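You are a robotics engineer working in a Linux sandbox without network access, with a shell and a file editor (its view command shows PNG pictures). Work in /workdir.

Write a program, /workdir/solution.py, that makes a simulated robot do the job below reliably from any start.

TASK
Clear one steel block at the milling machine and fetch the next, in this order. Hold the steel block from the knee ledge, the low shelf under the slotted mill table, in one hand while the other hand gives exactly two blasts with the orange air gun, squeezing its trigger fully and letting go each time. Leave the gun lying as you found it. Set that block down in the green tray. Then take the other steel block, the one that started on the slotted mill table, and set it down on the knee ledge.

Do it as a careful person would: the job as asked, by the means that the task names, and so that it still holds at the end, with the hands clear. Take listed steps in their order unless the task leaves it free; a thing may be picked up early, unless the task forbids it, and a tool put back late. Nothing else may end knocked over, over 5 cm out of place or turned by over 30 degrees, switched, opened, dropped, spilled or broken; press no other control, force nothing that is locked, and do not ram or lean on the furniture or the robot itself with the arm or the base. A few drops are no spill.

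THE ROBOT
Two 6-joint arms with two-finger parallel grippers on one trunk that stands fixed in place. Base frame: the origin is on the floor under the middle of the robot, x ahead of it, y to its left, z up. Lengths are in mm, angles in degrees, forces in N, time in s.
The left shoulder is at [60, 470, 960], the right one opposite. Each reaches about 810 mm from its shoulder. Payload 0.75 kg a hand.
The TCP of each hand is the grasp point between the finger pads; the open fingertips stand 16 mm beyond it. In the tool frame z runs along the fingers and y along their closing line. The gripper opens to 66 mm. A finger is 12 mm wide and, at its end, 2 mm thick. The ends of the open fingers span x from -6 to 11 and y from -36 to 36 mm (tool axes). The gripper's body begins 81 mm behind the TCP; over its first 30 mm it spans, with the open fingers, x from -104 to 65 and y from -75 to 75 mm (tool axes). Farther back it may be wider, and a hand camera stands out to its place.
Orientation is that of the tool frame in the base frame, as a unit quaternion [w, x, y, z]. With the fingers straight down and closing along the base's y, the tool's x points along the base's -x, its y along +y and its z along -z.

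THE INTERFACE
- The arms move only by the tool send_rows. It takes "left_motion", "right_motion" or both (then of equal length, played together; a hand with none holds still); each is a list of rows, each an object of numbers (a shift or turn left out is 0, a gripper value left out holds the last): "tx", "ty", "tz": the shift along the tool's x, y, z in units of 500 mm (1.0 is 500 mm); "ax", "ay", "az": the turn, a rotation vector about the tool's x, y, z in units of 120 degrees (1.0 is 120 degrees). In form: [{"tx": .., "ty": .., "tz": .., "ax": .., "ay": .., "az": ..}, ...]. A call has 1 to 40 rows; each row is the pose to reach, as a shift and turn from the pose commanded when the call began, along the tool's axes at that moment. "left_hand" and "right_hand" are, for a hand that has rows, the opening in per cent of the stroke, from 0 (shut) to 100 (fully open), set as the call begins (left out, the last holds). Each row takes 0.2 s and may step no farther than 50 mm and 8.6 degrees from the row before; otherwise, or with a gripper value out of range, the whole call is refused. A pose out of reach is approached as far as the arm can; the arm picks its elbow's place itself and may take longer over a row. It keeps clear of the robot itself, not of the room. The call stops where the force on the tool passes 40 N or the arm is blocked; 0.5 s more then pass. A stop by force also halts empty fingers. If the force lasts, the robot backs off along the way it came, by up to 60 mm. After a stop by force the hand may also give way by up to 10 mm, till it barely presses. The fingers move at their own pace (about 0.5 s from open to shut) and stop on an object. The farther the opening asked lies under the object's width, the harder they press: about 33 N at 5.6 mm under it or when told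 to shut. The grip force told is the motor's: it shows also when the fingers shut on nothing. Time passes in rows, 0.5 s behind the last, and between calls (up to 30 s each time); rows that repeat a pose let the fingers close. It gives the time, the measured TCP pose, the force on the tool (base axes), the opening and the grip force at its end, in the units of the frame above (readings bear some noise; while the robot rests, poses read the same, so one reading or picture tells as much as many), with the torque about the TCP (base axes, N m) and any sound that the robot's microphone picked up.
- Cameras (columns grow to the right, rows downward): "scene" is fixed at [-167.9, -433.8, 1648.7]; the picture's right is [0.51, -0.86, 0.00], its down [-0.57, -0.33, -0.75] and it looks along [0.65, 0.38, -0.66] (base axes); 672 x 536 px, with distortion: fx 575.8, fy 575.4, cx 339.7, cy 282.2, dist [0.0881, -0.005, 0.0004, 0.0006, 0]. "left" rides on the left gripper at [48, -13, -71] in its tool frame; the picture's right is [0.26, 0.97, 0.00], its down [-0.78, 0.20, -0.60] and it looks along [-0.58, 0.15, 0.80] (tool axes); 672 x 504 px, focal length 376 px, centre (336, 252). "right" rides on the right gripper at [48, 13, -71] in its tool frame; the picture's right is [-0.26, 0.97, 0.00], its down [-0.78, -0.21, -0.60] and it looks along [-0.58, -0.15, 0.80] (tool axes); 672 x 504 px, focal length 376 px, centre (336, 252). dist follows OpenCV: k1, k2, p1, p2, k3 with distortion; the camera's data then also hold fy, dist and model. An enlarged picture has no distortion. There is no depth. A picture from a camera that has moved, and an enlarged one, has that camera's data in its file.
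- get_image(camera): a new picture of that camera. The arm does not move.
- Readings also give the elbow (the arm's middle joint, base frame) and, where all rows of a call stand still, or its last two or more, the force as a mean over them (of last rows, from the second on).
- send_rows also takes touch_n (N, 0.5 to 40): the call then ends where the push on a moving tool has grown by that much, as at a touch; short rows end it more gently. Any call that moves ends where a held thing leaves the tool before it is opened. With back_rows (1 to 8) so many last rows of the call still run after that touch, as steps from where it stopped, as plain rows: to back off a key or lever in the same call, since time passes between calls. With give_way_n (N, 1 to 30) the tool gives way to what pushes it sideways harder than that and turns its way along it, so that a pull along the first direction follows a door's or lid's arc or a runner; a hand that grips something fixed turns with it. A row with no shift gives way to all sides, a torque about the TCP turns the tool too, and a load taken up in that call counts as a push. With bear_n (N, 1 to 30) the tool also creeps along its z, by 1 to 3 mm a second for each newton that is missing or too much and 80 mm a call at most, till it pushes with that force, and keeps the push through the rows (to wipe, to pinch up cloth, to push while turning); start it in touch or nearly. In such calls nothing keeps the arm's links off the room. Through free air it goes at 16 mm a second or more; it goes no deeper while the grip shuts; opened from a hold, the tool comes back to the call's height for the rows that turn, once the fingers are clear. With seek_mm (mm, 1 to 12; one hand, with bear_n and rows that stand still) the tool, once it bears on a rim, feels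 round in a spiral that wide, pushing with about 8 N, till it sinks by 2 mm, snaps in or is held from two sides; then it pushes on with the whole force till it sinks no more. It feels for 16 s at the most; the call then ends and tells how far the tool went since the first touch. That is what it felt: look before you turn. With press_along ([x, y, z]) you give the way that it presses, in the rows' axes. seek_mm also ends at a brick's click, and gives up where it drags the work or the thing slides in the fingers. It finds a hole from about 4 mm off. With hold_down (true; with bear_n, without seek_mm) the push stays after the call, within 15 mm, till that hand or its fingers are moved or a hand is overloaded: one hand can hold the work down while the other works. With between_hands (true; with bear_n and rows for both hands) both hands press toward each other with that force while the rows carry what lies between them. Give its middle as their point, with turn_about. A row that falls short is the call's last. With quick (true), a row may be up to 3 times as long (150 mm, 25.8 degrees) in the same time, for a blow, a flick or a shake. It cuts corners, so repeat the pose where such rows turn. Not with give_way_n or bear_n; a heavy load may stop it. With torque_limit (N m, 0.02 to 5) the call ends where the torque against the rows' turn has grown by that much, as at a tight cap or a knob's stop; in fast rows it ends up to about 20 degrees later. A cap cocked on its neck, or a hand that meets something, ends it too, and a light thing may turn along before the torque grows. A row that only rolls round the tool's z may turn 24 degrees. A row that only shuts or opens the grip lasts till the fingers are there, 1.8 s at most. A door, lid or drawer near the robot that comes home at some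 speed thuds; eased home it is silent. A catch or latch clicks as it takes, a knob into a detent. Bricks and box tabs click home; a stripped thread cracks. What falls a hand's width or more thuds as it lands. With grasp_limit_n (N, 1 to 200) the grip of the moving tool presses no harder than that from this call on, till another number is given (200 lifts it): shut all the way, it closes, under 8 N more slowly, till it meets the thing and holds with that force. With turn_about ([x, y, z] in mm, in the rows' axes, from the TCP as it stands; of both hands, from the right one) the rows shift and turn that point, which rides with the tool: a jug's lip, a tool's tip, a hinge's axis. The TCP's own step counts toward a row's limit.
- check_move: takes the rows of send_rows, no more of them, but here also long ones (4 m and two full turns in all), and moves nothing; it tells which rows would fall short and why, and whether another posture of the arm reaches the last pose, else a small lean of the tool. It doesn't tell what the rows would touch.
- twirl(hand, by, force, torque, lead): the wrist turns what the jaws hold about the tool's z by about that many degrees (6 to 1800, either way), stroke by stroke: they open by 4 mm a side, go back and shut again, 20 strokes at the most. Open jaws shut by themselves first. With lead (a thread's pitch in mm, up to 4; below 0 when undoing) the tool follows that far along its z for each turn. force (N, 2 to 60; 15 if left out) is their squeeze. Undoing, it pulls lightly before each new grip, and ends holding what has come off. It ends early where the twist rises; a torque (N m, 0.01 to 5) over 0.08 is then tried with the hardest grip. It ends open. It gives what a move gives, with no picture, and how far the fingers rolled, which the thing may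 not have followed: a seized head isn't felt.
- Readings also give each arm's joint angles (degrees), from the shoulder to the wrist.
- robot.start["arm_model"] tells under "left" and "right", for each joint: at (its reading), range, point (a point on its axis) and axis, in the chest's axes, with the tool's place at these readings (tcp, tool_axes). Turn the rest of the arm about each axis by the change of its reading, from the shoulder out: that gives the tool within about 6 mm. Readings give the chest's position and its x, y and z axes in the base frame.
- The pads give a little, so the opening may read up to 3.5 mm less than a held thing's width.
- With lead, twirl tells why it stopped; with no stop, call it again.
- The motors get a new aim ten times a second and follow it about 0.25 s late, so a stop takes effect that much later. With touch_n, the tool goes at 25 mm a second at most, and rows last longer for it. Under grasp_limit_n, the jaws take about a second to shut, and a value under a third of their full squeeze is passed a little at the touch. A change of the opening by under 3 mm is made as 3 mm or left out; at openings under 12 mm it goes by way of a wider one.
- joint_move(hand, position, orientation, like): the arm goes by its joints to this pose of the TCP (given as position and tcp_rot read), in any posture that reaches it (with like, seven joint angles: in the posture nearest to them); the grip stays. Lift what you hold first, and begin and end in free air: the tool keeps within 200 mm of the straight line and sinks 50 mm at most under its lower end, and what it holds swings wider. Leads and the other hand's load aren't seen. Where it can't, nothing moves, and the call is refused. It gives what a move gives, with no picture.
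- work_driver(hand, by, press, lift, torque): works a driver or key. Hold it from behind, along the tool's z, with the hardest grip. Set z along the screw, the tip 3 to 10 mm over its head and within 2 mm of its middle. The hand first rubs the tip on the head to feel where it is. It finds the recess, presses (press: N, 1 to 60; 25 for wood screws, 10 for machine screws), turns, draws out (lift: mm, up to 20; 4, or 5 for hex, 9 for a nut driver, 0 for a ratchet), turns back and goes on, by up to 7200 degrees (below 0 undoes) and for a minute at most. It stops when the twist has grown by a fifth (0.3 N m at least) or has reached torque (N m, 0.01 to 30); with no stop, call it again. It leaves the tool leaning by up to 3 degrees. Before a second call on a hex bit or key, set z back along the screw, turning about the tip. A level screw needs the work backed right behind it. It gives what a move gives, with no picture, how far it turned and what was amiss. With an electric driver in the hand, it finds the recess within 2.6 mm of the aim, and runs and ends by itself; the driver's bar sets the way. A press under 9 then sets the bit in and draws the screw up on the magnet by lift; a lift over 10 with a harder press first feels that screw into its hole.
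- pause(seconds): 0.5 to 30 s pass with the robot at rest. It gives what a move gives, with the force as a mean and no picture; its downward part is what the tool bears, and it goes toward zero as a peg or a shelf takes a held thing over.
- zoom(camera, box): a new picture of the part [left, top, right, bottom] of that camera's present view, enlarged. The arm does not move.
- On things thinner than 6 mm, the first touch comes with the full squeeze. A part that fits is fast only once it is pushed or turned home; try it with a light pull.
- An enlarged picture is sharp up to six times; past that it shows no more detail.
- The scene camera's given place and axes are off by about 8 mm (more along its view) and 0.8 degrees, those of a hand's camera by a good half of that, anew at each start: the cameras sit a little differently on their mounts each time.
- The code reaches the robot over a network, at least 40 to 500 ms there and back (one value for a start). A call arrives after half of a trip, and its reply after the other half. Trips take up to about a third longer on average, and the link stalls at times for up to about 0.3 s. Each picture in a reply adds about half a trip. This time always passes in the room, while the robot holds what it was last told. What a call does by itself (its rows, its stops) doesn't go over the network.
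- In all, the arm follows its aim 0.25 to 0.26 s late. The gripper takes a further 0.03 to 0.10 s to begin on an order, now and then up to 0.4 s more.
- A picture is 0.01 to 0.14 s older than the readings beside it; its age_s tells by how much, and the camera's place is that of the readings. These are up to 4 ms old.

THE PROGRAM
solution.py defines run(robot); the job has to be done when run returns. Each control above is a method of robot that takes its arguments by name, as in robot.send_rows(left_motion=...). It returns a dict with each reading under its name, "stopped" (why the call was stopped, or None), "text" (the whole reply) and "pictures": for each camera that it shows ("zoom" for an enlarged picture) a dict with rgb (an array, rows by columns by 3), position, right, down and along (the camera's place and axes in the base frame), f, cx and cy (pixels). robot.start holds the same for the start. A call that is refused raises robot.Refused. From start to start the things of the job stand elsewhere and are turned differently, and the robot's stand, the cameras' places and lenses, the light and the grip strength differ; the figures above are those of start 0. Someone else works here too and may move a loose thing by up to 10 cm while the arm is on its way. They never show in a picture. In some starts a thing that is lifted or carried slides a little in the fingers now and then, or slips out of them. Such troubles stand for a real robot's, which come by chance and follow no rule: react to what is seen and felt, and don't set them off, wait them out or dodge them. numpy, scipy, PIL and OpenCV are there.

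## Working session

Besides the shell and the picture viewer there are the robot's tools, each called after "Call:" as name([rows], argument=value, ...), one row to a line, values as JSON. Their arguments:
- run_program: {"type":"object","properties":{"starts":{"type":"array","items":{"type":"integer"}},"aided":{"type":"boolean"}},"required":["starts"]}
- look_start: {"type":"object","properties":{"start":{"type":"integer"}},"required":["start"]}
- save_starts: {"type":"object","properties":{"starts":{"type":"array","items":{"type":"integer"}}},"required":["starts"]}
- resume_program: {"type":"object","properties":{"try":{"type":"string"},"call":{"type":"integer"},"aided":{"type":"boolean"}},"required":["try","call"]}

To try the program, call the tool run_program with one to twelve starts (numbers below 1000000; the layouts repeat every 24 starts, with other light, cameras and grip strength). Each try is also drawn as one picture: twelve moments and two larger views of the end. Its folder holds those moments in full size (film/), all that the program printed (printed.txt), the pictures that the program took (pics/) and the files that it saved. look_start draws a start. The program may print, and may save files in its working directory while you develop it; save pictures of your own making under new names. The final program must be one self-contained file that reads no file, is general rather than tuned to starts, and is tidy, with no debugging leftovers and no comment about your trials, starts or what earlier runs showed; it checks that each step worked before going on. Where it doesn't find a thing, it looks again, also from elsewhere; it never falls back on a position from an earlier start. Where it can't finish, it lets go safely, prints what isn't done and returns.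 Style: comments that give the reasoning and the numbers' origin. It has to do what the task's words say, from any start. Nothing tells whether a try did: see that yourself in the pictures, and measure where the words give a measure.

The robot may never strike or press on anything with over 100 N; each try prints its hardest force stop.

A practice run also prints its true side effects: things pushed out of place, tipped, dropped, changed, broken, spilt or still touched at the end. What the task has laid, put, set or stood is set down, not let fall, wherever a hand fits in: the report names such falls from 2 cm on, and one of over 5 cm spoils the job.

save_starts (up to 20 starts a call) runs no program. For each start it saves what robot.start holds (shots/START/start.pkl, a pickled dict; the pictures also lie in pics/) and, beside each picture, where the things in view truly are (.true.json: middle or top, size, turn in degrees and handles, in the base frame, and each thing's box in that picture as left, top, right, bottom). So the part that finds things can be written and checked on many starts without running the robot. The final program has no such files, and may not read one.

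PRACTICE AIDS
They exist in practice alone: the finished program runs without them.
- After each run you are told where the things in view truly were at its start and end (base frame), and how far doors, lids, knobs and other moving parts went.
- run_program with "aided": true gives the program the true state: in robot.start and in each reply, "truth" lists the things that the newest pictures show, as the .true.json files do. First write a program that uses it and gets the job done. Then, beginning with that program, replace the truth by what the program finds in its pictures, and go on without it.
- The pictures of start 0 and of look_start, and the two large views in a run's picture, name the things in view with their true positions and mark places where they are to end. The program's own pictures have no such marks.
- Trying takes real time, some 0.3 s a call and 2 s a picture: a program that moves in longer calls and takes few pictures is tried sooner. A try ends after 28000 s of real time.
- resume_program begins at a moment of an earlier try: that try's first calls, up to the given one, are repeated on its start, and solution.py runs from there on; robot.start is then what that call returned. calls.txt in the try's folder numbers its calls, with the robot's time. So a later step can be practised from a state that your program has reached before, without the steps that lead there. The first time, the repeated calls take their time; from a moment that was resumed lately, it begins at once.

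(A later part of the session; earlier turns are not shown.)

```bash
cd /workdir && cat src/e_job.py
```

```text
# ------------------------------------------------------------------------------------- the job

PARK = {'left': pose((300, 410, 1130), aim(0, 0)), 'right': pose((300, -450, 1130), aim(0, 0))}
# First looks (x, y, z, heading, lean, roll), high up and as near the robot as the hands begin.
# They turn every joint and overlap between the hands, as the calibration needs.
SURVEY = {'right': [(300, -400, 1120, 0, 0, 0), (280, -260, 1080, 20, -10, 0),
                    (285, -95, 1060, 20, -5, 20), (300, -140, 1050, 50, 0, 110),
                    (320, -160, 1100, 30, 25, -30), (320, -280, 1060, 30, 15, -70)],
          'left': [(300, 300, 1120, 0, 0, 0), (280, 160, 1080, -20, -10, 0),
                   (280, 60, 1050, -30, -3, -30), (290, 60, 1050, -50, 0, -110),
                   (320, 60, 1100, -30, 25, 30), (320, 170, 1060, -30, 15, 70)]}
ROUND = sum(map(len, SURVEY.values()))

BLOCK_OPENING = 56  # 7 mm a side round a block; wider would brush the nozzle beside it
GRIP_HEIGHT = 8     # TCP over a block's middle: it hangs stably and the tips stay 7 mm up
LIFT = GUN_HEIGHT   # a block goes straight up or down by so much, to be clear of the gun
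HOVER = 55          # from so far back the camera sees a whole block and the tips are above it
GUN_LEEWAY = 25     # mm and degrees by which the gun still lies as found; the task allows more
TRIES = 8           # of each step
FOUND = 0.35        # least score of an outline: half of what a thing in plain view gets

# Kinds of grasp: (skew, opening, mm short of the block's middle). Closing fingers square a block
# up, so wide open they may come in askew. The tight kinds serve beside the clamp or under the
# table's lock, only to bring a block into the open; at 20 mm the tips still have 12 mm of it.
FIRM = [(0, BLOCK_OPENING, 0), (-15, STROKE, 0), (15, STROKE, 0)]
TIGHT = [(skew, opening, short) for skew, opening, _ in FIRM for short in (10, 20)] + \
        [(skew, STROKE, short) for skew in (-25, 25) for short in (0, 10)]
# Taken aslant over the edge of its top, a toppled block stands up with half a roll of the wrist.
RIGHTING = [(skew, opening, GRIP_HEIGHT) for skew, opening, _ in FIRM]
OPEN_TABLE = (230, -270, TABLE_Z + BLOCK_HEIGHT / 2)  # midway between the clamp and the file


def best_of(options):
    """The (score, thing) with the highest score."""
    return max(options, key=lambda option: option[0], default=(-math.inf, None))


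def worth(room):
    """A score for free room: what goes beyond ample only decides a tie."""
    return min(room, AMPLE) + min(room, 3 * AMPLE) / 20


class Job:
    def __init__(self, robot):
        self.robot = robot
        self.left, self.right = Arm(robot, 'left'), Arm(robot, 'right')
        self.calibration = Calibration()
        self.machine = None
        self.places = {}     # poses of the loose things that lie where they were last seen
        self.missing = {}    # for the blocks that don't: a point to search round
        self.held = {}       # for a side that holds a block: its name, and where it stood
        self.way_back = {}   # for a side whose fingers are at a thing: opening and poses to leave
        self.fallen = {}     # for blocks that have slipped: where they left the hand
        self.tops = {}       # for those that lie on their side: the way that their top faces
        self.detours = []    # hands and spots still to try for a block that is in a tight place
        self.blasts, self.gun_as_found = 0, None

    def other(self, arm):
        return self.right if arm is self.left else self.left

    # ----- seeing

    def look(self, arm):
        """Take a picture; with an empty hand it also adds to the calibration, up to a limit."""
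        view = View(arm)
        if arm.load is None and len(self.calibration.views) < ROUND * TRIES:
            self.calibration.add(view)
            if self.machine is not None:
                self.calibrate((3, 1.5, 1, 0.6, 0.6))
        else:
            view.camera = view.corrected(self.calibration.error(arm.side))
        return view

    def calibrate(self, scales):
        meeting = self.calibration.refine(scales)
        for arm in (self.left, self.right):
            arm.offsets = self.calibration.error(arm.side)[:6]
        return meeting

    def survey(self):
        """Calibrate the arms and find the machine, the gun and the tray."""
        def go(arm, T):
            arm.follow(swing(arm.side, arm.joints, solve(arm.side, T)))

        # Another round, if one is needed, looks from a little farther back.
        shift = 15 * (len(self.calibration.views) // ROUND % 3)
        for arm in (self.left, self.right):
            arm.grip(STROKE)
            go(arm, PARK[arm.side])
        for arm in (self.right, self.left):
            for x, y, z, *angles in SURVEY[arm.side]:
                go(arm, pose((x - shift, y, z - shift), aim(*angles)))
                self.look(arm)
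            go(arm, PARK[arm.side])
        self.calibrate((20, 10, 5, 3, 2, 1, 1))
        if self.calibrate((1, 0.6, 0.6, 0.6)) < 150:  # a few for each unknown
            raise Trouble('the pictures share too little to calibrate the arms')

        views = self.calibration.views[-ROUND:]
        quality, machine = find_machine(views)
        if quality < FOUND:
            raise Trouble('the knee ledge is not seen')
        for name, middle, reach, turns in (
                (AIR_GUN, (45, 0, LEDGE_Z), LEDGE_END, range(-180, 180, 12)),
                (GREEN_TRAY, (250, 0, TABLE_Z), 450, range(-90, 90, 10))):
            quality, T = find_coloured(name, views, machine @ pose(middle), reach, turns)
            if quality < FOUND:
                raise Trouble(f'the {name} is not seen')
            self.places[name] = T
        self.machine = machine
        self.missing = {FIRST: apply(machine, (45, LEDGE_END, LEDGE_Z)),  # each from its arm's side
                        SECOND: apply(machine, (250, -250, TABLE_Z))}

    def see_gun(self, leeway):
        """Find the gun anew from close by; it may be so many mm and degrees off its known pose."""
        before, views = self.places[AIR_GUN], [self.look(self.right)]
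        quality, T = find_coloured(AIR_GUN, views, before, 120, range(-42, 43, 6))
        expected = quality >= FOUND and max(gap(before, T)) <= leeway
        if quality < FOUND:
            self.withdraw(self.right)
            ends = apply(self.machine, [(45, y, LEDGE_Z) for y in (-90, 60)])
            views += filter(None, (self.look_at(self.right, end) for end in ends))
            quality, T = find_coloured(AIR_GUN, views, before, 2 * LEDGE_END, range(-180, 180, 12))
            if quality < FOUND:
                raise Trouble(f'the {AIR_GUN} is not seen')
        self.places[AIR_GUN] = T
        if not expected:
            raise Trouble(f'the {AIR_GUN} is not where it was thought to be')

    def surface(self, points):
        """Height of what a block would stand on at each point, or NaN where it would fall."""
        x, y, z = np.moveaxis(apply(np.linalg.inv(self.machine), points), -1, 0)
        in_tray = (np.abs(apply(np.linalg.inv(self.places[GREEN_TRAY]), points)[..., :2])
                   < TRAY_OUTLINE[0][2]).all(-1)
        (front, rear), (right, left), (underside, _) = MACHINE[1]
        on_table = (z > underside) & (front < x) & (x < rear) & (right < y) & (y < left)
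        on_ledge = (z < underside) & (-5 < x) & (x < 125) & (np.abs(y) < LEDGE_END + 5)
        return np.select([on_table & in_tray, on_table, on_ledge],
                         [TABLE_Z + TRAY_FLOOR, TABLE_Z, LEDGE_Z], np.nan)

    def see_block(self, name, view, near, reach):
        """Look for a block round a pose, on the same surface; tells whether it is there."""
        height = float(self.surface(near[:3, 3]))
        if math.isnan(height):
            return False
        others = [self.places[key][:3, 3] for key in {FIRST, SECOND} - {name} if key in self.places]

        def allowed(points):
            middles = apply(np.linalg.inv(self.machine), points - (0, 0, BLOCK_SIDE / 2))
            outside = [((middles < low) | (middles > high)).any(2)
                       for low, high in np.transpose(MACHINE, (0, 2, 1))]
            apart = [np.linalg.norm(points - other, axis=2) > BLOCK_SIDE for other in others]
            return np.all([self.surface(points) == height, *outside, *apart], 0)

        # The calibration may be some 6 mm off in height. From close by that makes a block look a
        # twentieth larger or smaller, so those heights are tried too, at a loss of score.
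        errors, fits = (0, -6, 6) if reach < BLOCK_SIDE else (0,), []
        for toppled, error in itertools.product({False, name in self.fallen}, errors):
            quality, T = find_block(view, near, reach, height + error, allowed, toppled)
            fits.append((quality - abs(error) / 100, raised(T, -error), toppled))
        quality, T, toppled = best_of(fits)
        # A block scores from 0.65 up, the machine's own corners and slots up to 0.5.
        if quality < 0.56:
            return False
        top = self.tops.pop(name, None)
        if toppled:
            if top is None:  # its ends look alike, but it will have rolled head first
                top = T[:3, 3] - self.fallen[name]
            T = T @ flat(0, 0, 0, 0 if top @ T[:3, 0] > 0 else 180)
            self.tops[name] = T[:3, 0]
        self.places[name] = T
        self.missing.pop(name, None)
        return True

    def miss(self, name):
        self.missing[name] = self.places.pop(name)[:3, 3]

    def look_at(self, arm, point):
        """A picture of a point from as steeply above as the arm can, or None if it can't."""
        room, options = self.room(arm), []
        for heading, (lean, roll), distance in itertools.product(
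                range(-75, 76, 15), ((30, 180), (42, 180), (5, 0), (20, 0)), (190, 140)):
            # A little toward -x of the fingers' line, the point shows in the clear above the tips.
            T = pose(point, aim(heading, lean, roll)) @ pose((0.25 * distance, 0, -distance))
            q = solve(arm.side, T)
            if q is not None and room(q) > AMPLE:
                sight = point - apply(T, (48, 0, -71))  # from the camera
                slant = math.degrees(math.acos(-sight[2] / np.linalg.norm(sight)))
                options.append((distance / 5 + min(room(q), 40) - slant
                                - np.abs(q - arm.joints).max() / 10, T))
        _, T = best_of(options)
        if T is None:
            return None
        self.travel(arm, T)
        return self.look(arm)

    def search(self, arm, name):
        """Look for a block over the ledge and the table, nearest places first."""
        last = self.missing[name]
        ledge = [(45, y, LEDGE_Z) for y in (120, 0, -120)]
        table = [(x, y, TABLE_Z) for x in (170, 290) for y in range(-310, 400, 130)]
        low = last[2] < MACHINE[1][2][0]
        if name == FIRST and not low and SECOND in self.missing:
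            self.search(self.right, SECOND)  # so that the one is not taken for the other
            self.park(self.right)
        points = ledge if low else ledge + table if name in self.fallen else table
        points = sorted(apply(self.machine, points), key=lambda p: np.linalg.norm((p - last)[:2]))
        if not np.isnan(self.surface(last)):
            points.insert(0, np.r_[last[:2], self.surface(last)])
        for point in points:
            view = self.look_at(arm, point + (0, 0, BLOCK_HEIGHT))
            if view is not None and self.see_block(name, view, pose(point), 150):
                return
        raise Trouble(f'the {name} is not seen')

    # ----- planning

    def room(self, arm, without=None, opening=None, load=None, close=False, others=None):
        """The free room of an arm among all that is known, but for the thing that it goes for.

        The other arm counts as it stands, or else at all of the poses given.
        """
        boxes = [(np.eye(4), STAND)] + [(self.machine, box) for box in MACHINE]
        boxes += [(T, box) for name, T in self.places.items() if name != without
                  for box in SHAPES[name]]
        other = self.other(arm)
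        hand = [GRIPPER] + [finger_corners(other.opening, sign) for sign in (-1, 1)]
        if other.load is not None:
            hand.append(apply(other.load, shell(*BLOCK[0])))
        points = [outline_points(other.side, solve(other.side, T, limits=False), np.vstack(hand))
                  for T in others or [other.tool]]
        return Room(arm.side, boxes, np.vstack(points), opening or arm.opening, load, close)

    def by_ways(self, T, lanes, ys):
        """Poses that lead from this one upward and to lanes so far behind the ledge's front."""
        x, _, z = T[:3, 3]
        # The levels are under the table, just over it, and over the tray's rim and the clamps.
        zs = [z, z + 30] + [level for level in (830, 992, 1015, 1080) if level > z + 40]
        xs = [x, x - 45] + [self.machine[0, 3] + lane for lane in lanes]
        return [put(T, *point) for point in itertools.product(xs, ys, zs)]

    def travel(self, arm, T):
        """Move an empty hand to a pose; if need be it passes before the table, on its own side."""
        by_ways = [PARK[arm.side]]
        for end in (arm.tool, T):
            y = end[1, 3]
            by_ways += self.by_ways(end, (0,), (y, y + math.copysign(80, SHOULDER[arm.side][1])))
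        way = solve(arm.side, T) is not None and self.room(arm).route(arm.tool, T, by_ways)
        if not way:
            raise Trouble(f'no clear way for the {arm.side} arm')
        arm.go(way[1])

    def park(self, arm):
        if gap(arm.tool, PARK[arm.side])[0] > 40:
            self.travel(arm, PARK[arm.side])

    def yaws(self, top):
        """The ways, in the machine's axes, in which a block may be turned when it is set down.

        A toppled one is righted from the front, so each move turns its top well toward there.
        """
        off = 360 if top is None else math.degrees(math.acos(-0.999 * top @ self.machine[:3, 0]))
        return [yaw for yaw in range(0, 360, 10) if abs(yaw - 180) <= max(off - 60, 20)]

    def stances(self, arm, name, load, yaws, point, others):
        """Scores and tool poses for holding a block level at a point, best first.

        Unless the other hand's poses are given, the block is to be set down there and left.
        """
        room = self.room(arm, name, None if others else BLOCK_OPENING, load, True, others)
        options = []
        for yaw in yaws:
            T = flat(*point, yaw_of(self.machine) + yaw) @ np.linalg.inv(load)
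            way = [T, T] if others else [raised(T, LIFT), T, back(T, HOVER)]
            free = room.along(trace(arm.side, way))
            if free > SCANT:
                options.append((worth(free), T))
        return sorted(options, key=lambda option: -option[0])

    def plan_carry(self, arm, name, load, start, stances, lift):
        """Legs that bring a block level to a place so far over the best stance that it can get to.
< truncated lines 282-338 >
...                 break
                score -= loss
            else:
                ranked.append((score, grasp))
            if len(ranked) == 4:
                break
        if not ranked:
            raise OutOfReach(f'the {arm.side} hand has no clear grasp for the {name}')
        return best_of(ranked)[1]

    def footing(self, points):
        """How far from an edge, the plate or the gun a block would stand under each point."""
        x, y, z = apply(np.linalg.inv(self.machine), points).T
        gun = apply(self.places[AIR_GUN], np.vstack([shell(*box, 6) for box in GUN]))
        to_gun = cKDTree(gun[:, :2]).query(points[:, :2])[0]
        ledge = np.min([x, WAY_FRONT - x, LEDGE_END - np.abs(y), to_gun], 0)
        (front, _), (right, left), _ = PLATE
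        table = np.minimum(x - TABLE_FRONT, np.max([front - x, right - y, y - left], 0))
        return np.where((z > TABLE_Z) & (x > TABLE_FRONT), table, ledge)

    def risk(self, points):
        """Rows of detour worth taking to avoid each point: a load goes low and over a footing."""
        height = points[:, 2] - np.nan_to_num(self.surface(points), nan=LEDGE_Z)
        return np.clip(40 - self.footing(points), 0, 40) + height / 10

    def tray_spot(self):
        """Where the middle of a block belongs in the tray."""
        return apply(self.places[GREEN_TRAY], (0, 0, TRAY_FLOOR + BLOCK_HEIGHT / 2))

    def ledge_spot(self):
        """Where it belongs on the ledge: on the widest free patch."""
        x, y = np.mgrid[0:WAY_FRONT:2, -LEDGE_END:LEDGE_END:2].reshape(2, -1)
        points = apply(self.machine, np.c_[x, y, np.full(len(x), LEDGE_Z + BLOCK_HEIGHT / 2)])
        # Among equally good places it takes the one in line with the ledge's middle.
        return points[(self.footing(points) - np.abs(x - WAY_FRONT / 2) / 50).argmax()]

    def before_nozzle(self):
        """Where a block is held to be blown off: a little beyond the nozzle, over the ledge."""
        point = apply(np.linalg.inv(self.machine) @ self.places[AIR_GUN],
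                      (NOZZLE[0], NOZZLE[1] + BLOCK_SIDE, LIFT + 4 + BLOCK_HEIGHT / 2))
        point[:2] = np.clip(point[:2], (25, 20 - LEDGE_END), (60, LEDGE_END - 20))
        return apply(self.machine, point)

    def plan_squeeze(self):
        """Poses to look at the gun from, to stand over it and to squeeze it."""
        room = self.room(self.right, AIR_GUN, STROKE, close=True, others=[PARK['left']])
        options = []
        for lean, sway in itertools.product((-26, -32, -38), (0, -4, -8)):
            # The fingers close across the handle, which lies 18 degrees off the gun's axis. Leaning
            # toward the nozzle keeps the hand under the table and off the saddle's lock.
            R = aim(90 + 18, lean, 0, sway)
            tips = np.vstack([finger_corners(STROKE, sign)[:4] for sign in (-1, 1)]) @ R.T
            # The tips end 5 mm over the ledge, and press 11 mm beyond the TCP on the trigger's end.
            squeeze = self.places[AIR_GUN] @ pose((*(-11 * R[:2, 2]), 5 - tips[:, 2].min()), R)
            over = raised(squeeze, GUN_HEIGHT + 2)
            way = [pose((-40, -20, 20)) @ over, over, squeeze]
            # Less lean leaves more room for the left hand.
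            options.append((min(room.along(trace('right', way)), AMPLE) + lean / 4, way))
        score, way = best_of(options)
        if score < SCANT - 38 / 4:
            raise Trouble(f'no clear way to the {AIR_GUN}')
        return way

    # ----- the steps

    def check_hold(self, arm):
        """Raise Trouble unless the fingers still stand a block's width apart."""
        arm.note(self.robot.pause(seconds=0.5))
        if arm.load is not None and not BLOCK_HEIGHT - 4 < arm.opening < BLOCK_SIDE + 4:
            name, _ = self.held.pop(arm.side)
            self.missing[name] = self.fallen[name] = (arm.tool @ arm.load)[:3, 3]
            self.tops.pop(name, None)
            arm.load = None
            raise Trouble(f'the {name} is not in the {arm.side} hand')

    def withdraw(self, arm):
        """Open the fingers and take them clear of what they are at, if anything."""
        if arm.side in self.way_back:
            opening, poses = self.way_back[arm.side]
            arm.grip(opening)
            for T in poses:
                arm.settle(T, within=4)
            del self.way_back[arm.side]

    def take(self, arm, name, stops, kinds):
        """Pick a block up so that it can go to those stops, unless the hand has it already."""
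        self.park(self.other(arm))
        if arm.load is not None:
            return self.check_hold(arm)
        arm.grip(BLOCK_OPENING)
        # It may have been moved while the hand was on its way, so the last look is from close by.
        blind = []  # grasps from which it was not seen
        for _ in range(TRIES):
            if name in self.missing:
                self.search(arm, name)
            planned = self.places[name]
            righting = name in self.tops and kinds is FIRM
            grasp, load, opening = self.plan_grasp(arm, name, stops,
                                                   RIGHTING if righting else kinds, blind)
            if abs(arm.opening - opening) > 3:
                arm.grip(opening)
            self.travel(arm, back(grasp, HOVER))
            if not self.see_block(name, self.look(arm), planned, 15):
                self.miss(name)
                blind.append(grasp)
            elif max(gap(planned, self.places[name])) < 7:
                break
        else:
            raise Trouble(f'the {name} is not seen from close by')
        grasp = self.places[name] @ np.linalg.inv(planned) @ grasp
        self.way_back[arm.side] = opening, [back(grasp, HOVER)]
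        arm.settle(back(grasp, 40), within=2)
        arm.settle(grasp, within=2)
        arm.grip(0)
        arm.load = np.linalg.inv(arm.tool) @ grasp @ load
        self.held[arm.side] = name, self.places.pop(name)[:3, 3]
        self.check_hold(arm)
        del self.way_back[arm.side]
        if righting:
            del self.tops[name]
        arm.settle(raised(grasp, LIFT), within=4)
        self.check_hold(arm)

    def fetch(self, arm, name, stops):
        """Get a block firmly into a hand; if it lies awkwardly, it is first set in the open."""
        if not self.detours:
            try:
                return self.take(arm, name, stops, FIRM)
            except OutOfReach as trouble:
                print(trouble)
            self.detours = [(arm, self.ledge_spot()), (self.other(arm), self.ledge_spot())]
            if self.places[name][2, 3] > TABLE_Z or name in self.tops:
                spot = self.tray_spot() if arm is self.left else apply(self.machine, OPEN_TABLE)
                self.detours.insert(0, (arm, spot))
        helper, spot = self.detours[0]
        try:
            self.take(helper, name, [(spot, None)], FIRM + TIGHT)
        except OutOfReach:
            del self.detours[0]
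            raise
        self.set_down(helper, spot)
        self.detours = []
        self.take(arm, name, stops, FIRM)

    def level(self, arm):
        """The tool's pose, corrected so that its block is level, unless that is to be righted."""
        block = arm.tool @ arm.load
        if block[2, 2] < 0.7:
            return arm.tool
        return flat(*block[:3, 3], yaw_of(block)) @ np.linalg.inv(arm.load)

    def carry(self, arm, point, others=None):
        """Bring the block to be held at a point, or over it to be set down; gives the stance."""
        name, _ = self.held[arm.side]
        stances = self.stances(arm, name, arm.load, self.yaws(self.tops.get(name)), point, others)
        legs, T, _ = self.plan_carry(arm, name, arm.load, self.level(arm), stances,
                                     0 if others else LIFT)
        if legs is None:
            raise OutOfReach(f'no clear way for the {name}')
        arm.go(legs)
        return T

    def blow_off(self):
        """Hold the first block while the right hand gives the blasts that are still due."""
        arm = self.right
        if self.blasts < 2:
            way = self.plan_squeeze()
            self.fetch(self.left, FIRST, [(self.before_nozzle(), way), (self.tray_spot(), None)])
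            self.left.settle(self.carry(self.left, self.before_nozzle(), way), within=3)
            self.travel(arm, way[0])
            self.see_gun(leeway=15)  # within that, the left hand can stay where it is
            before, over, _ = self.plan_squeeze()
            self.way_back['right'] = STROKE, [before]
            arm.settle(before, within=3)
            arm.settle(over, within=2)
            self.see_gun(leeway=6)  # the open fingers have 8 mm a side
            if self.gun_as_found is None:
                self.gun_as_found = self.places[AIR_GUN]
            _, _, squeeze = self.plan_squeeze()
            self.way_back['right'] = STROKE, [over, before]
            arm.settle(squeeze, step=5)
        while self.blasts < 2:
            self.check_hold(self.left)
            try:
                arm.grip(0)
            finally:
                # The trigger clicks as it comes home. With the handle it then spans 37 mm instead
                # of 50; the handle alone is 28 mm wide.
                squeezed = 'click' in arm.heard or 33 < arm.opening < 39
                self.blasts += squeezed
            arm.grip(STROKE)
            if not squeezed:
                raise Trouble('the trigger was not squeezed home')
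            if arm.opening < STROKE - 5:
                raise Trouble('the trigger was not let go')
        self.withdraw(arm)
        self.see_gun(leeway=GUN_LEEWAY)

    def set_down(self, arm, spot):
        """Carry the held block to a spot, lower it until it stands, let go and see it stand."""
        name, _ = self.held[arm.side]
        end = self.carry(arm, spot)
        if self.surface(spot) == TABLE_Z + TRAY_FLOOR:
            # So close by, a tenth of the tray shows; it scores about that much.
            before = self.places[GREEN_TRAY]
            view = self.look(arm)
            quality, T = find_coloured(GREEN_TRAY, [view], before, 120, range(-30, 31, 10),
                                       lambda points: self.surface(points) >= TABLE_Z)
            if quality < 0.03:
                raise Trouble(f'the {GREEN_TRAY} is not under the hand')
            if gap(before, T)[0] > 30:
                self.places[GREEN_TRAY] = T
                raise Trouble(f'the {GREEN_TRAY} has been moved')
        # Friction swamps the force readings, so the touch is told by the hand staying behind its
        # aim. The steps begin high enough for a block that has slid down in the fingers.
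        arm.settle(raised(end, 16), within=2.5)
        free_sag = arm.sag
        for T in (raised(end, height) for height in range(12, -13, -4)):
            try:
                arm.glide(T)
            except Stopped:
                if abs(arm.tool[2, 3] - end[2, 3]) > 6:
                    raise
                break  # at that height, it has touched down
            if arm.tool[2, 3] - T[2, 3] > 5:
                break
        else:
            raise Trouble(f'the {name} finds nothing to stand on')
        arm.sag = free_sag
        arm.follow([arm.joints])  # takes the pressure off, so that the hand stays when it opens
        self.check_hold(arm)
        block = self.level(arm) @ arm.load
        self.places[name] = put(block, z=spot[2])
        if name in self.tops:
            self.tops[name] = block[:3, 0]
        self.way_back[arm.side] = BLOCK_OPENING, [back(arm.tool, HOVER)]
        arm.load = None
        del self.held[arm.side]
        self.withdraw(arm)
        if not self.see_block(name, self.look(arm), self.places[name], 25):
            self.miss(name)
            self.search(arm, name)
        if self.surface(self.places[name][:3, 3]) != self.surface(spot):
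            raise Trouble(f'the {name} does not stand where it was set')

    def deliver(self, arm, name, spot):
        self.fetch(arm, name, [(spot, None)])
        self.set_down(arm, spot)
        if name in self.tops:
            raise Trouble(f'the {name} lies on its side')

    def check_gun(self):
        """The gun was last seen after the blasts; since then a falling block may have hit it."""
        if self.fallen:
            self.look_at(self.right, self.places[AIR_GUN][:3, 3])
            self.see_gun(leeway=math.inf)
        mm, deg = gap(self.gun_as_found, self.places[AIR_GUN])
        if max(mm, deg) > GUN_LEEWAY:
            raise Trouble(f'the {AIR_GUN} lies {mm:.0f} mm and {deg:.0f} degrees off its place')

    def recover(self):
        """Note what has slipped, and take the empty hands off what they are at."""
        for arm in (self.right, self.left):
            try:
                self.check_hold(arm)
            except Trouble as trouble:
                print(trouble)
            if arm.load is None:
                self.withdraw(arm)

    def persist(self, step):
        """Try a step until it works; each can be begun anew from wherever it broke off."""
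        for attempt in range(TRIES):
            try:
                if attempt:
                    self.recover()
                step()
                return True
            except Exception as trouble:  # whatever it is, the hands must end safely
                print(trouble)
        return False

    def put_back(self, arm):
        """Set a held block down where it was taken, or else wherever there is room."""
        for spot in (self.held[arm.side][1], self.ledge_spot(), self.tray_spot()):
            try:
                return self.set_down(arm, spot)
            except OutOfReach as trouble:
                print(trouble)
        raise Trouble(f'the {arm.side} hand has nowhere to let go')

    def leave(self):
        """End with the hands empty and clear."""
        self.recover()
        for arm in (self.right, self.left):
            if arm.load is not None:
                self.put_back(arm)
            if self.machine is not None:
                self.park(arm)

    def work(self):
        steps = [('finding the machine, the gun and the tray', self.survey),
                 ('the two blasts', self.blow_off),
                 (f'setting the {FIRST} in the tray',
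                  lambda: self.deliver(self.left, FIRST, self.tray_spot())),
                 (f'setting the {SECOND} on the ledge',
                  lambda: self.deliver(self.right, SECOND, self.ledge_spot())),
                 (f'making sure that the {AIR_GUN} lies as it was found', self.check_gun)]
        while steps and self.persist(steps[0][1]):
            del steps[0]
        undone = [text for text, _ in steps]
        if not self.persist(self.leave):
            undone.append('bringing the hands clear')
        print('Not done: ' + '; '.join(undone) if undone else 'Done.')


def run(robot):
    Job(robot).work()
```

```bash
cd /workdir && sed -n 275,345p src/e_job.py
```

```text
            free = room.along(trace(arm.side, way))
            if free > SCANT:
                options.append((worth(free), T))
        return sorted(options, key=lambda option: -option[0])

    def plan_carry(self, arm, name, load, start, stances, lift):
        """Legs that bring a block level to a place so far over the best stance that it can get to.

        Also gives that stance, and the loss of score against the best one reached for nothing.
        """
        room, patch = self.room(arm, name, BLOCK_SIDE, load), self.ledge_spot()
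        for score, T in stances:
            goal, by_ways = raised(T, lift), []
            for end in (start, goal):  # the lanes lie over the ledge and over the table's front
                y = end[1, 3] if end[2, 3] > TABLE_Z else patch[1]
                by_ways += self.by_ways(end, (0, 25, 45, 130, 150), (y,))
            way = room.route(start, goal, by_ways, self.risk)
            if way:  # a mm of room at the stance is worth 80 rows of the way
                return way[1], T, stances[0][0] - score + way[0] / 80
        return None, None, math.inf

    def plan_grasp(self, arm, name, stops, kinds, shunned):
        """Tool pose, load and opening of the grasp with the most room, there and at the stops.

        A stop is a point, with the other hand's poses if the block is only to be held there.
        """
        # A block that is to be righted is taken from its top's side, and that becomes its z.
        sides, tilt, top = (([180], 90, None) if kinds is RIGHTING
                            else ([0, 90, 180, 270], 0, self.tops.get(name)))

        @functools.cache
        def hold(side, short, lean, roll):
            load = np.linalg.inv(pose((-short, 0, GRIP_HEIGHT), aim(0, lean, roll)))
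            load = load @ pose((0, 0, 0), turn('z', -side) @ turn('y', tilt))
            return load, [(self.stances(arm, name, load, self.yaws(top), point, others),
                           0 if others else LIFT) for point, others in stops]

        options = []
        for skew, opening, short in kinds:
            room = self.room(arm, name, opening, close=True)
            for side, lean, roll in itertools.product(sides, range(15, 58, 6), (0, 180)):
                grasp = (self.places[name] @ flat(0, 0, 0, side + skew)
                         @ pose((-short, 0, GRIP_HEIGHT), aim(0, lean, roll)))
                # The camera is tilted by 37 degrees; beyond 82 from the plumb it sees no top face.
                slant = abs(lean - 37) if roll else lean + 37
                if slant > 82 or any(max(gap(grasp, other)) < 10 for other in shunned):
                    continue
                way = [back(grasp, HOVER + 10), grasp, raised(grasp, LIFT)]
                free = room.along(trace(arm.side, way))
                if free <= SCANT:
                    continue
                # An upright block is alike from all sides, which saves most of the reckoning.
                load, places = hold(side if name in self.tops else 0, short, lean, roll)
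                if all(stances for stances, _ in places):
                    scores = [worth(free)] + [stances[0][0] for stances, _ in places]
                    score = min(scores) + np.mean(scores) / 4 - slant / 10 - (abs(skew) + short) / 3
                    options.append((score, (grasp, load, opening), places))
        ranked = []  # the best few whose ways are clear, from the block to each stop in turn
        for score, grasp, places in sorted(options, key=lambda option: -option[0])[:12]:
            start, load = raised(grasp[0], LIFT), grasp[1]
            for stances, lift in places:
                legs, start, loss = self.plan_carry(arm, name, load, start, stances, lift)
                if legs is None:
                    break
                score -= loss
            else:
                ranked.append((score, grasp))
            if len(ranked) == 4:
                break
        if not ranked:
            raise OutOfReach(f'the {arm.side} hand has no clear grasp for the {name}')
```

```bash
cd /workdir && cat src/c_scene.py && cat src/a_geometry.py
```

```text
# ----------------------------------------------------------------------------------- the scene

# The shapes below were measured in calibrated pictures; where they stand is found by sight.
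# The machine's axes: origin on the floor under the middle of the ledge's front edge, x into the
# machine. The table overhangs most of the ledge, so hands have to come in from the front.
LEDGE_Z, TABLE_Z = 728, 940
LEDGE_END, TABLE_FRONT = 170, 97
WAY_FRONT = 88  # the bright slideway at the back of the ledge
WAY_OUTLINE = [[(WAY_FRONT, -142), (142, -142), (142, 124), (WAY_FRONT, 124)]]
PLATE = ((163, 310), (-68, 95), (TABLE_Z, 962))
MACHINE = [((0, 390), (-LEDGE_END, LEDGE_END), (400, LEDGE_Z)),  # knee
           ((TABLE_FRONT, 400), (-486, 514), (882, TABLE_Z)),    # table
           ((132, 390), (-272, 266), (LEDGE_Z, 882)),            # saddle
           ((103, 140), (84, 163), (804, 828)),                  # table lock
           ((72, 140), (-211, -185), (782, 848)),                # saddle lock
           ((92, 140), (232, 272), (735, 790)),                  # air valve
           ((-120, 0), (-80, 88), (560, 727)),                   # cross handwheel
           ((110, 300), (514, 640), (780, 965)),                 # left handwheel
           PLATE,                                                # fixture plate
           ((290, 335), (-100, -45), (TABLE_Z, 982)),            # its right clamp, which lies
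           ((311, 356), (-168, -100), (TABLE_Z, 982)),           # aslant,
           ((311, 333), (-128, -106), (TABLE_Z, 1022)),          # and that clamp's stud
           ((285, 355), (90, 170), (TABLE_Z, 1022)),             # its left clamp
           ((100, 460), (-425, -382), (TABLE_Z, 968)),           # the file at the table's end
           ((197, 353), (-74, 82), (1100, 1330)),                # spindle with its cutter
           ((250, 300), (-21, 29), (1035, 1100)),                # and the cutter's stem
           ((95, 550), (-160, 170), (1320, 1800)),               # head
           ((400, 800), (-130, 140), (700, 1800))]               # column
STAND = ((-400, 177), (-700, 700), (780, 833))  # the robot's own, in the base frame

BLOCK_SIDE, BLOCK_HEIGHT = 42, 36  # a block's pose is that of its middle

# The tray's axes: origin under its middle, y along its long side.
TRAY_RIM, TRAY_FLOOR = 28, 4
TRAY_OUTLINE = [[(-100, -130), (100, -130), (100, 130), (-100, 130)]]
TRAY = [((x - 5, x + 5), (-130, 130), (0, TRAY_RIM)) for x in (-95, 95)] + \
       [((-100, 100), (y - 5, y + 5), (0, TRAY_RIM)) for y in (-125, 125)]

# The gun's axes: origin on the ledge between the trigger's end and the back of the handle,
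# y toward the nozzle. Its orange outline is that of the body and of the trigger.
GUN_HEIGHT, NOZZLE = 22, (-5, 191)
GUN_OUTLINE = [[(-26, 86), (-4, 86), (-7, 38), (17, -39), (13, -48), (-1, -52), (-11, -44),
                (-34, 15), (-29, 78)],
               [(-4, 63), (15, 35), (29, -4), (23, -6), (7, 31), (-5, 52)]]
GUN = [((-34, 10), (-52, 86), (0, GUN_HEIGHT)),  # body
       ((10, 29), (-52, 45), (0, 17)),           # trigger
       ((-20, -1), (86, 192), (0, 14)),          # tube
       ((0, 22), (-90, -52), (0, 16))]           # hose coupling

FIRST, SECOND = 'block from the ledge', 'block from the table'
AIR_GUN, GREEN_TRAY = 'air gun', 'green tray'
BLOCK = [((-21, 21), (-21, 21), (-18, 18))]
SHAPES = {FIRST: BLOCK, SECOND: BLOCK, AIR_GUN: GUN, GREEN_TRAY: TRAY}


# ---------------------------------------------------------------------------------- clear ways

AMPLE, SCANT = 20, 5  # free room that is safe (paths are kept to about 10 mm) and the least taken


def outline_points(side, q, hand_points):
    """Points on an arm and on what its hand carries."""
    frames = links(side, q)
    return np.vstack([apply(T, part) for T, part in zip(frames, (*LINKS, hand_points))])


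class Room:
    """Tells for joint angles how far an arm stays from boxes and from the other arm."""

    def __init__(self, side, boxes, other_arm, opening, load, close):
        self.side, self.other_arm = side, cKDTree(other_arm)
        limits = np.array([box for _, box in boxes], float)
        frames = np.array([np.linalg.inv(T @ pose(middle))
                           for (T, _), middle in zip(boxes, limits.mean(2))])
        self.into_boxes = frames[:, :3].transpose(2, 1, 0).reshape(4, -1)
        self.halves = (limits[:, :, 1] - limits[:, :, 0]).T / 2

        tips, roots = [], []
        for sign in (-1, 1):
            corners = finger_corners(opening, sign)
            for share in np.linspace(0, 1.6, 9):  # beyond their wedges the fingers run straight
                ring = corners[:4] + min(share, 1) * (corners[4:] - corners[:4])
                ring[:, 2] = 16 - 61 * share
                (tips if share < 0.5 else roots).append(ring)
        if load is not None:  # without the block's foot, which has to touch down
            tips.append(apply(load, shell((-21, 21), (-21, 21), (-10, 18), 14)))
        self.points = np.vstack([GRIPPER, *roots, *tips])
        # In slow work close to things, each mm at the fingertips counts threefold.
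        self.weights = np.ones(sum(map(len, LINKS)) + len(self.points))
        self.weights[-sum(map(len, tips)):] = 3 if close else 1

    def __call__(self, q):
        points = outline_points(self.side, q, self.points)
        local = points @ self.into_boxes[:3] + self.into_boxes[3]
        out = np.abs(local.reshape(len(points), 3, -1)) - self.halves
        distance = np.sqrt((np.maximum(out, 0) ** 2).sum(1)) + np.minimum(out.max(1), 0)
        # The points lie some 12 mm apart, so two outlines may be nearer than their points.
        to_arm = self.other_arm.query(points, distance_upper_bound=80)[0].min() - 6
        # A stretched elbow or wrist is avoided like a lack of room, from 63 and 25 degrees down.
        elbow = np.interp(q[2], (LOWEST[2], 55, 63, 103), (SCANT, SCANT + 2, AMPLE, 3 * AMPLE))
        return min((distance.min(1) * self.weights).min(), to_arm, elbow, q[4] - 5)

    def along(self, path):
        return -math.inf if path is None else min(map(self, path))

    def route(self, start, goal, by_ways, risk=None):
        """Cost and legs of the best way between two poses, past any of the by-ways, or None.

        An empty hand swings its joints. A load goes along straight lines, which keep it level,
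        and the risk of each place adds to the cost. This is an A* search that works a leg out
        only once it has become the most promising.
        """
        stops = [(T, solve(self.side, T, limits=False)) for T in (start, goal)]
        least = min(SCANT, *(self(q) - 1 for _, q in stops))
        stops += [(T, q) for T, q in ((T, solve(self.side, T)) for T in by_ways)
                  if q is not None and self(q) > 2 * SCANT]
        spots = np.array([np.r_[T[:3, 3] / STEP_MM, q / STEP_DEG] for T, q in stops])
        rows = np.abs(spots[:, None] - spots).max(2) + 3  # a halt takes as long as three rows
        queue, reached = [(0, 0, 0, 0, [])], {}
        while queue:
            bound, cost, there, here, legs = heapq.heappop(queue)
            if there in reached:
                continue
            if legs is None:
                (A, a), (B, b) = stops[here], stops[there]
                leg = trace(self.side, [A, B]) if risk else swing(self.side, a, b)
                if not leg or self(leg[len(leg) // 2]) < least:  # most legs fail in their middle
                    continue
                rooms = np.array([self(q) for q in leg])
                if rooms.min() >= least:
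                    # A row with just ample room costs as much as eight rows of detour.
                    more = 8 * (np.maximum(2 - rooms / AMPLE, 0) ** 3).sum()
                    if risk:
                        more += risk(np.linspace(A[:3, 3], B[:3, 3], len(leg) + 1)[1:]).sum()
                    legs = reached[here] + [leg]
                    heapq.heappush(queue, (bound + more, cost + more, there, here, legs))
            elif there == 1:
                return cost, legs
            else:
                reached[there] = legs
                for onward, total in enumerate(cost + rows[there]):
                    heapq.heappush(queue, (total + rows[onward, 1], total, onward, there, None))
        return None


"""Blow off a steel block at the milling machine, put it in the tray and fetch the next.

The hand cameras first calibrate both arms and find the machine. The left hand then holds the
block from the knee ledge before the nozzle while the right hand squeezes the air gun where it
lies, so that the gun never has to be laid back. The left hand sets its block in the tray and
the right hand brings the other one from the mill table to the ledge.

Lengths are in mm, angles in degrees; poses are 4 x 4 matrices in the base frame.
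"""
import functools
import heapq
import itertools
import math

import cv2
import numpy as np
from scipy.spatial import cKDTree
from scipy.spatial.transform import Rotation


class Trouble(Exception):
    """A step did not work; the text says which."""


class Stopped(Trouble):
    """The robot ended a move early: it met something, or lost what it held."""


class OutOfReach(Trouble):
    """An arm has no clear way to take a block, or to bring it to a place."""


# ------------------------------------------------------------------------------------ geometry

def turn(axis, degrees):
    """Rotation about the axis 'x', 'y' or 'z'."""
    i, j = {'x': (1, 2), 'y': (2, 0), 'z': (0, 1)}[axis]
    c, s = math.cos(math.radians(degrees)), math.sin(math.radians(degrees))
    R = np.eye(3)
    R[i, i], R[i, j], R[j, i], R[j, j] = c, -s, s, c
    return R


def pose(position, R=np.eye(3)):
    T = np.eye(4)
    T[:3, :3], T[:3, 3] = R, position
    return T


def flat(x, y, z, yaw=0):
    """Pose of something that lies level."""
    return pose((x, y, z), turn('z', yaw))


def nudge(six):
    """A small pose change from a rotation vector and a shift."""
    return pose(six[3:], cv2.Rodrigues(np.radians(six[:3]))[0])


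def difference(A, B):
    """Rotation vector and shift, in the axes of A, that lead from A to B."""
    D = np.linalg.inv(A) @ B
    return np.r_[Rotation.from_matrix(D[:3, :3]).as_rotvec(degrees=True), D[:3, 3]]


def gap(A, B):
    """Distance and angle between two poses."""
    six = difference(A, B)
    return np.linalg.norm(six[3:]), np.linalg.norm(six[:3])


def apply(T, points):
    return np.asarray(points, float) @ T[:3, :3].T + T[:3, 3]


def yaw_of(T):
    return math.degrees(math.atan2(T[1, 0], T[0, 0]))


def put(T, x=None, y=None, z=None):
    """The same pose with some of its coordinates replaced."""
    return pose([old if new is None else new for old, new in zip(T[:3, 3], (x, y, z))], T[:3, :3])


def raised(T, height):
    return pose((0, 0, height)) @ T


def back(T, distance):
    """The tool drawn back along its fingers."""
    return T @ pose((0, 0, -distance))


def aim(heading, lean, roll=0, sway=0):
    """Fingers down, their tips leaning toward the heading; at roll 0 the camera looks that way."""
    return turn('z', heading) @ turn('x', sway) @ turn('y', 180 - lean) @ turn('z', roll)


def shell(x, y, z, step=12):
    """Points on the faces of a box."""
    axes = [np.linspace(a, b, math.ceil(abs(b - a) / step) + 1) for a, b in (x, y, z)]
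    points = np.stack(np.meshgrid(*axes, indexing='ij'), -1)
    outer = np.ones(points.shape[:3], bool)
    outer[1:-1, 1:-1, 1:-1] = False
    return points[outer]


# ----------------------------------------------------------------------------------- the robot

# Link lengths and joint ranges are those of robot.start["arm_model"].
SHOULDER = {'left': np.array([60., 470, 960]), 'right': np.array([60., -470, 960])}
UPPER_ARM, FOREARM, HAND = np.array([60., 0, 300]), 300, 200
STROKE = 66
# Some degrees inside the ranges leave room for the joints' errors. The wrist stays bent, since a
# straight one swings its neighbours round for a small step, and so does the elbow: near full
# stretch the joints' friction alone reads as the 40 N that stop a move.
LOWEST = np.array([-167, -96, 40, -167, 8, -167])
HIGHEST = np.array([167, 65, 170, 167, 120, 167])


def links(side, q):
    """Poses of the elbow, the forearm's end, the wrist and the tool for six joint angles."""
    upper = turn('z', q[0]) @ turn('y', q[1])
    elbow = pose(SHOULDER[side] + upper @ UPPER_ARM, upper @ turn('y', q[2]))
    forearm = elbow @ pose((0, 0, FOREARM), turn('z', q[3]))
    wrist = forearm @ pose((0, 0, 0), turn('y', q[4]))
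    return elbow, forearm, wrist, wrist @ pose((0, 0, HAND), turn('z', q[5]))


def forward(side, q):
    return links(side, q)[3]


def solve(side, T, limits=True):
    """Joint angles (elbow up, wrist bent down) for a tool pose, or None if it is out of reach."""
    wrist = back(T, HAND)[:3, 3] - SHOULDER[side]
    reach, upper = np.linalg.norm(wrist), np.linalg.norm(UPPER_ARM)
    if not 50 < reach < upper + FOREARM:
        return None
    crank = math.atan2(UPPER_ARM[0], UPPER_ARM[2])
    at_shoulder = math.acos((upper ** 2 + reach ** 2 - FOREARM ** 2) / (2 * upper * reach))
    at_elbow = math.acos((upper ** 2 + FOREARM ** 2 - reach ** 2) / (2 * upper * FOREARM))
    arm = np.degrees([math.atan2(wrist[1], wrist[0]),
                      math.acos(wrist[2] / reach) - at_shoulder - crank,
                      math.pi - at_elbow + crank])
    M = (turn('z', arm[0]) @ turn('y', arm[1] + arm[2])).T @ T[:3, :3]
    hand = np.degrees([math.atan2(M[1, 2], M[0, 2]),
                       math.atan2(math.hypot(M[0, 2], M[1, 2]), M[2, 2]),
                       math.atan2(M[2, 1], -M[2, 0])])
    q = np.r_[arm, hand]
    return q if not limits or ((q >= LOWEST) & (q <= HIGHEST)).all() else None


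# A row may step 50 mm and 8.6 degrees; about half of that is kept for the friction's play.
STEP_MM, STEP_DEG = 24, 5


def swing(side, start, end):
    """Rows of joint angles that lead evenly from one posture to another."""
    count = max(1, math.ceil(np.abs(end - start).max() / STEP_DEG))
    while True:
        path = np.linspace(start, end, count + 1)
        poses = [forward(side, q) for q in path]
        excess = max(max(mm / STEP_MM, deg / STEP_DEG) for mm, deg in map(gap, poses, poses[1:]))
        if excess <= 1:
            return list(path[1:])
        count = math.ceil(count * excess)


def trace(side, poses, step=STEP_MM, limits=True):
    """Rows of joint angles along straight lines through the poses, or None if the arm can't."""
    path = []
    for A, B in zip(poses, poses[1:]):
        six, (mm, deg) = difference(A, B), gap(A, B)
        count = max(1, math.ceil(max(mm / step, deg / STEP_DEG)))
        for k in range(1, count + 1):
            q = solve(side, A @ nudge(six * k / count), limits)
            if q is None or (path and np.abs(q - path[-1]).max() > 20):  # the wrist would flip
                return None
            path.append(q)
    return path


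# The arm's outline, from the gripper's data sheet and pictures of it. In tool axes: the fingers'
# rail, its housing, the bracket with the box that stands out at -x, and the camera at +x.
GRIPPER = np.vstack([shell((-19, 19), (-75, 75), (-97, -81)),
                     shell((-32, 32), (-45, 45), (-97, -88)),
                     shell((-65, 18), (-20, 20), (-135, -97), 20),
                     shell((-21, 21), (-21, 21), (-23, 0)) @ turn('y', 25).T + (-82.5, 0, -104.6),
                     shell((42, 65), (-25, 25), (-88, -64))])
LINKS = (shell((-16, 16), (-20, 20), (0, 200), 40),    # in the axes of the elbow,
         shell((-20, 20), (-36, 36), (-100, 18), 25),  # of the forearm's end
         shell((-45, 20), (-26, 26), (-18, 68), 25))   # and of the wrist


def finger_corners(opening, sign):
    """Corners of the wedge that one finger makes, tip first, in tool axes."""
    return np.array([(x, sign * (opening / 2 + y), z)
                     for xs, ys, z in (((-4, 8), (0, 3), 16), ((-20, 26), (0, 19), -45))
                     for x in xs for y in ys])


class Arm:
    """One arm, moved by true joint angles: the readings plus the offsets that the cameras found."""

    # A joint stays put until its command has crossed a band of friction. The band is added to
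    # the command at each reversal; these are about 4/5 of the widths measured by moving each
    # joint to and fro, since too much would overshoot while too little is made up by settle().
    PLAY = np.array([0.3, 2.1, 0.7, 0.4, 0.4, 0.4])
    # What is left between reading and command is sag under weight, up to about these angles.
    MOST_SAG = np.array([1, 4, 3, 3, 3, 3])

    def __init__(self, robot, side):
        self.robot, self.side = robot, side
        self.offsets, self.slack = np.zeros(6), np.zeros(6)
        self.sag = np.array([0, 1.2, 0.3, 0, 0, 0])  # the bands' middles with an empty hand
        self.load = None  # pose of the held block in tool axes
        # Rows count from the pose last commanded, which is unknown until one has been given.
        self.command = self.note(robot.start)
        self.note(robot.joint_move(hand=side, position=robot.start[side + '_position'],
                                   orientation=robot.start[side + '_tcp_rot'],
                                   like=robot.start[side + '_joint angles']))

    def note(self, reply):
        """Take in a reply; the pose is read more finely than the joints, so they come from it."""
        R = Rotation.from_quat(np.roll(reply[self.side + '_tcp_rot'], -1)).as_matrix()
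        T = pose(reply[self.side + '_position'], R)
        self.reading = solve(self.side, T, limits=False)
        self.opening, self.heard = reply[self.side + '_gripper_width'], reply.get('heard') or ''
        return T

    @property
    def joints(self):
        return self.reading + self.offsets

    @property
    def tool(self):
        return forward(self.side, self.joints)

    def send(self, poses, **more):
        """One call of send_rows, in its units of 120 degrees and 500 mm."""
        keys, units = ('ax', 'ay', 'az', 'tx', 'ty', 'tz'), np.repeat([120, 500], 3)
        rows = [dict(zip(keys, (difference(self.command, T) / units).tolist())) for T in poses]
        reply = self.robot.send_rows(**{self.side + '_motion': rows}, **more)
        measured = self.note(reply)
        self.command = measured if reply['stopped'] else poses[-1]
        if reply['stopped']:
            raise Stopped(f"the {self.side} arm {reply['stopped']}")
        return reply

    def play(self, path, slower=1):
        """Run through rows of true joint angles."""
        last, poses = self.joints, [self.command]
        for q in path:
            step, last = q - last, q
            # The whole band is crossed within the first 0.2 degrees of a new direction.
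            self.slack = np.clip(self.slack - 12 * step, -self.PLAY / 2, self.PLAY / 2)
            command = forward(self.side, q - self.offsets - self.sag - self.slack)
            six = difference(poses[-1], command)
            # With the band added, a row may be too long. And where the shoulder lifts against a
            # bending elbow, their friction reads as 30 N or more: above a degree a row, as 40.
            lifting = -step[1] if q[2] < 85 and step[2] > step[1] / 4 else 0
            mm, deg = gap(poses[-1], command)
            parts = slower * math.ceil(max(mm / 45, deg / 8, lifting, 1))
            poses += [poses[-1] @ nudge(six * (k + 1) / parts) for k in range(parts)]
        for first in range(1, len(poses), 40):
            self.send(poses[first:first + 40])
        self.sag = np.clip(self.sag + self.joints - last, -self.MOST_SAG, self.MOST_SAG)

    def follow(self, path):
        """Run through rows; a stop that may be due to friction alone gets one slower try."""
        try:
            self.play(path)
        except Stopped as stop:
            if 'force' not in str(stop) or self.joints[2] > 85:
                raise
            self.play(path[np.abs(np.array(path) - self.joints).max(1).argmin():], slower=3)

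    def go(self, legs):
        """Follow the legs of a way. Their last rows are short, since a fast arm coasts on."""
        for leg in legs:
            *_, before, end = [self.joints] + leg
            self.follow(leg[:-1] + [end + share * (before - end) for share in (0.5, 0.2, 0)])

    def glide(self, T, step=STEP_MM):
        """Go along a straight line; it has been planned within the limits, with room to spare."""
        path = trace(self.side, [self.tool, T], step, limits=False)
        if path is None:
            raise Trouble(f'the {self.side} arm cannot reach a pose')
        self.follow(path)

    def settle(self, T, within=1.5, step=8):
        """Go slowly to a pose and correct until the readings agree with it."""
        for _ in range(6):
            self.glide(T, step=step)
            mm, deg = gap(self.tool, T)
            if mm < within and deg < within:
                return
        if mm > within + 3:
            raise Trouble(f'the {self.side} hand stays {mm:.0f} mm off its aim')

    def grip(self, opening):
        """Move the fingers alone; the row lasts until they have arrived or met something."""
        return self.send([self.command], **{self.side + '_hand': 100 * opening / STROKE})
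```

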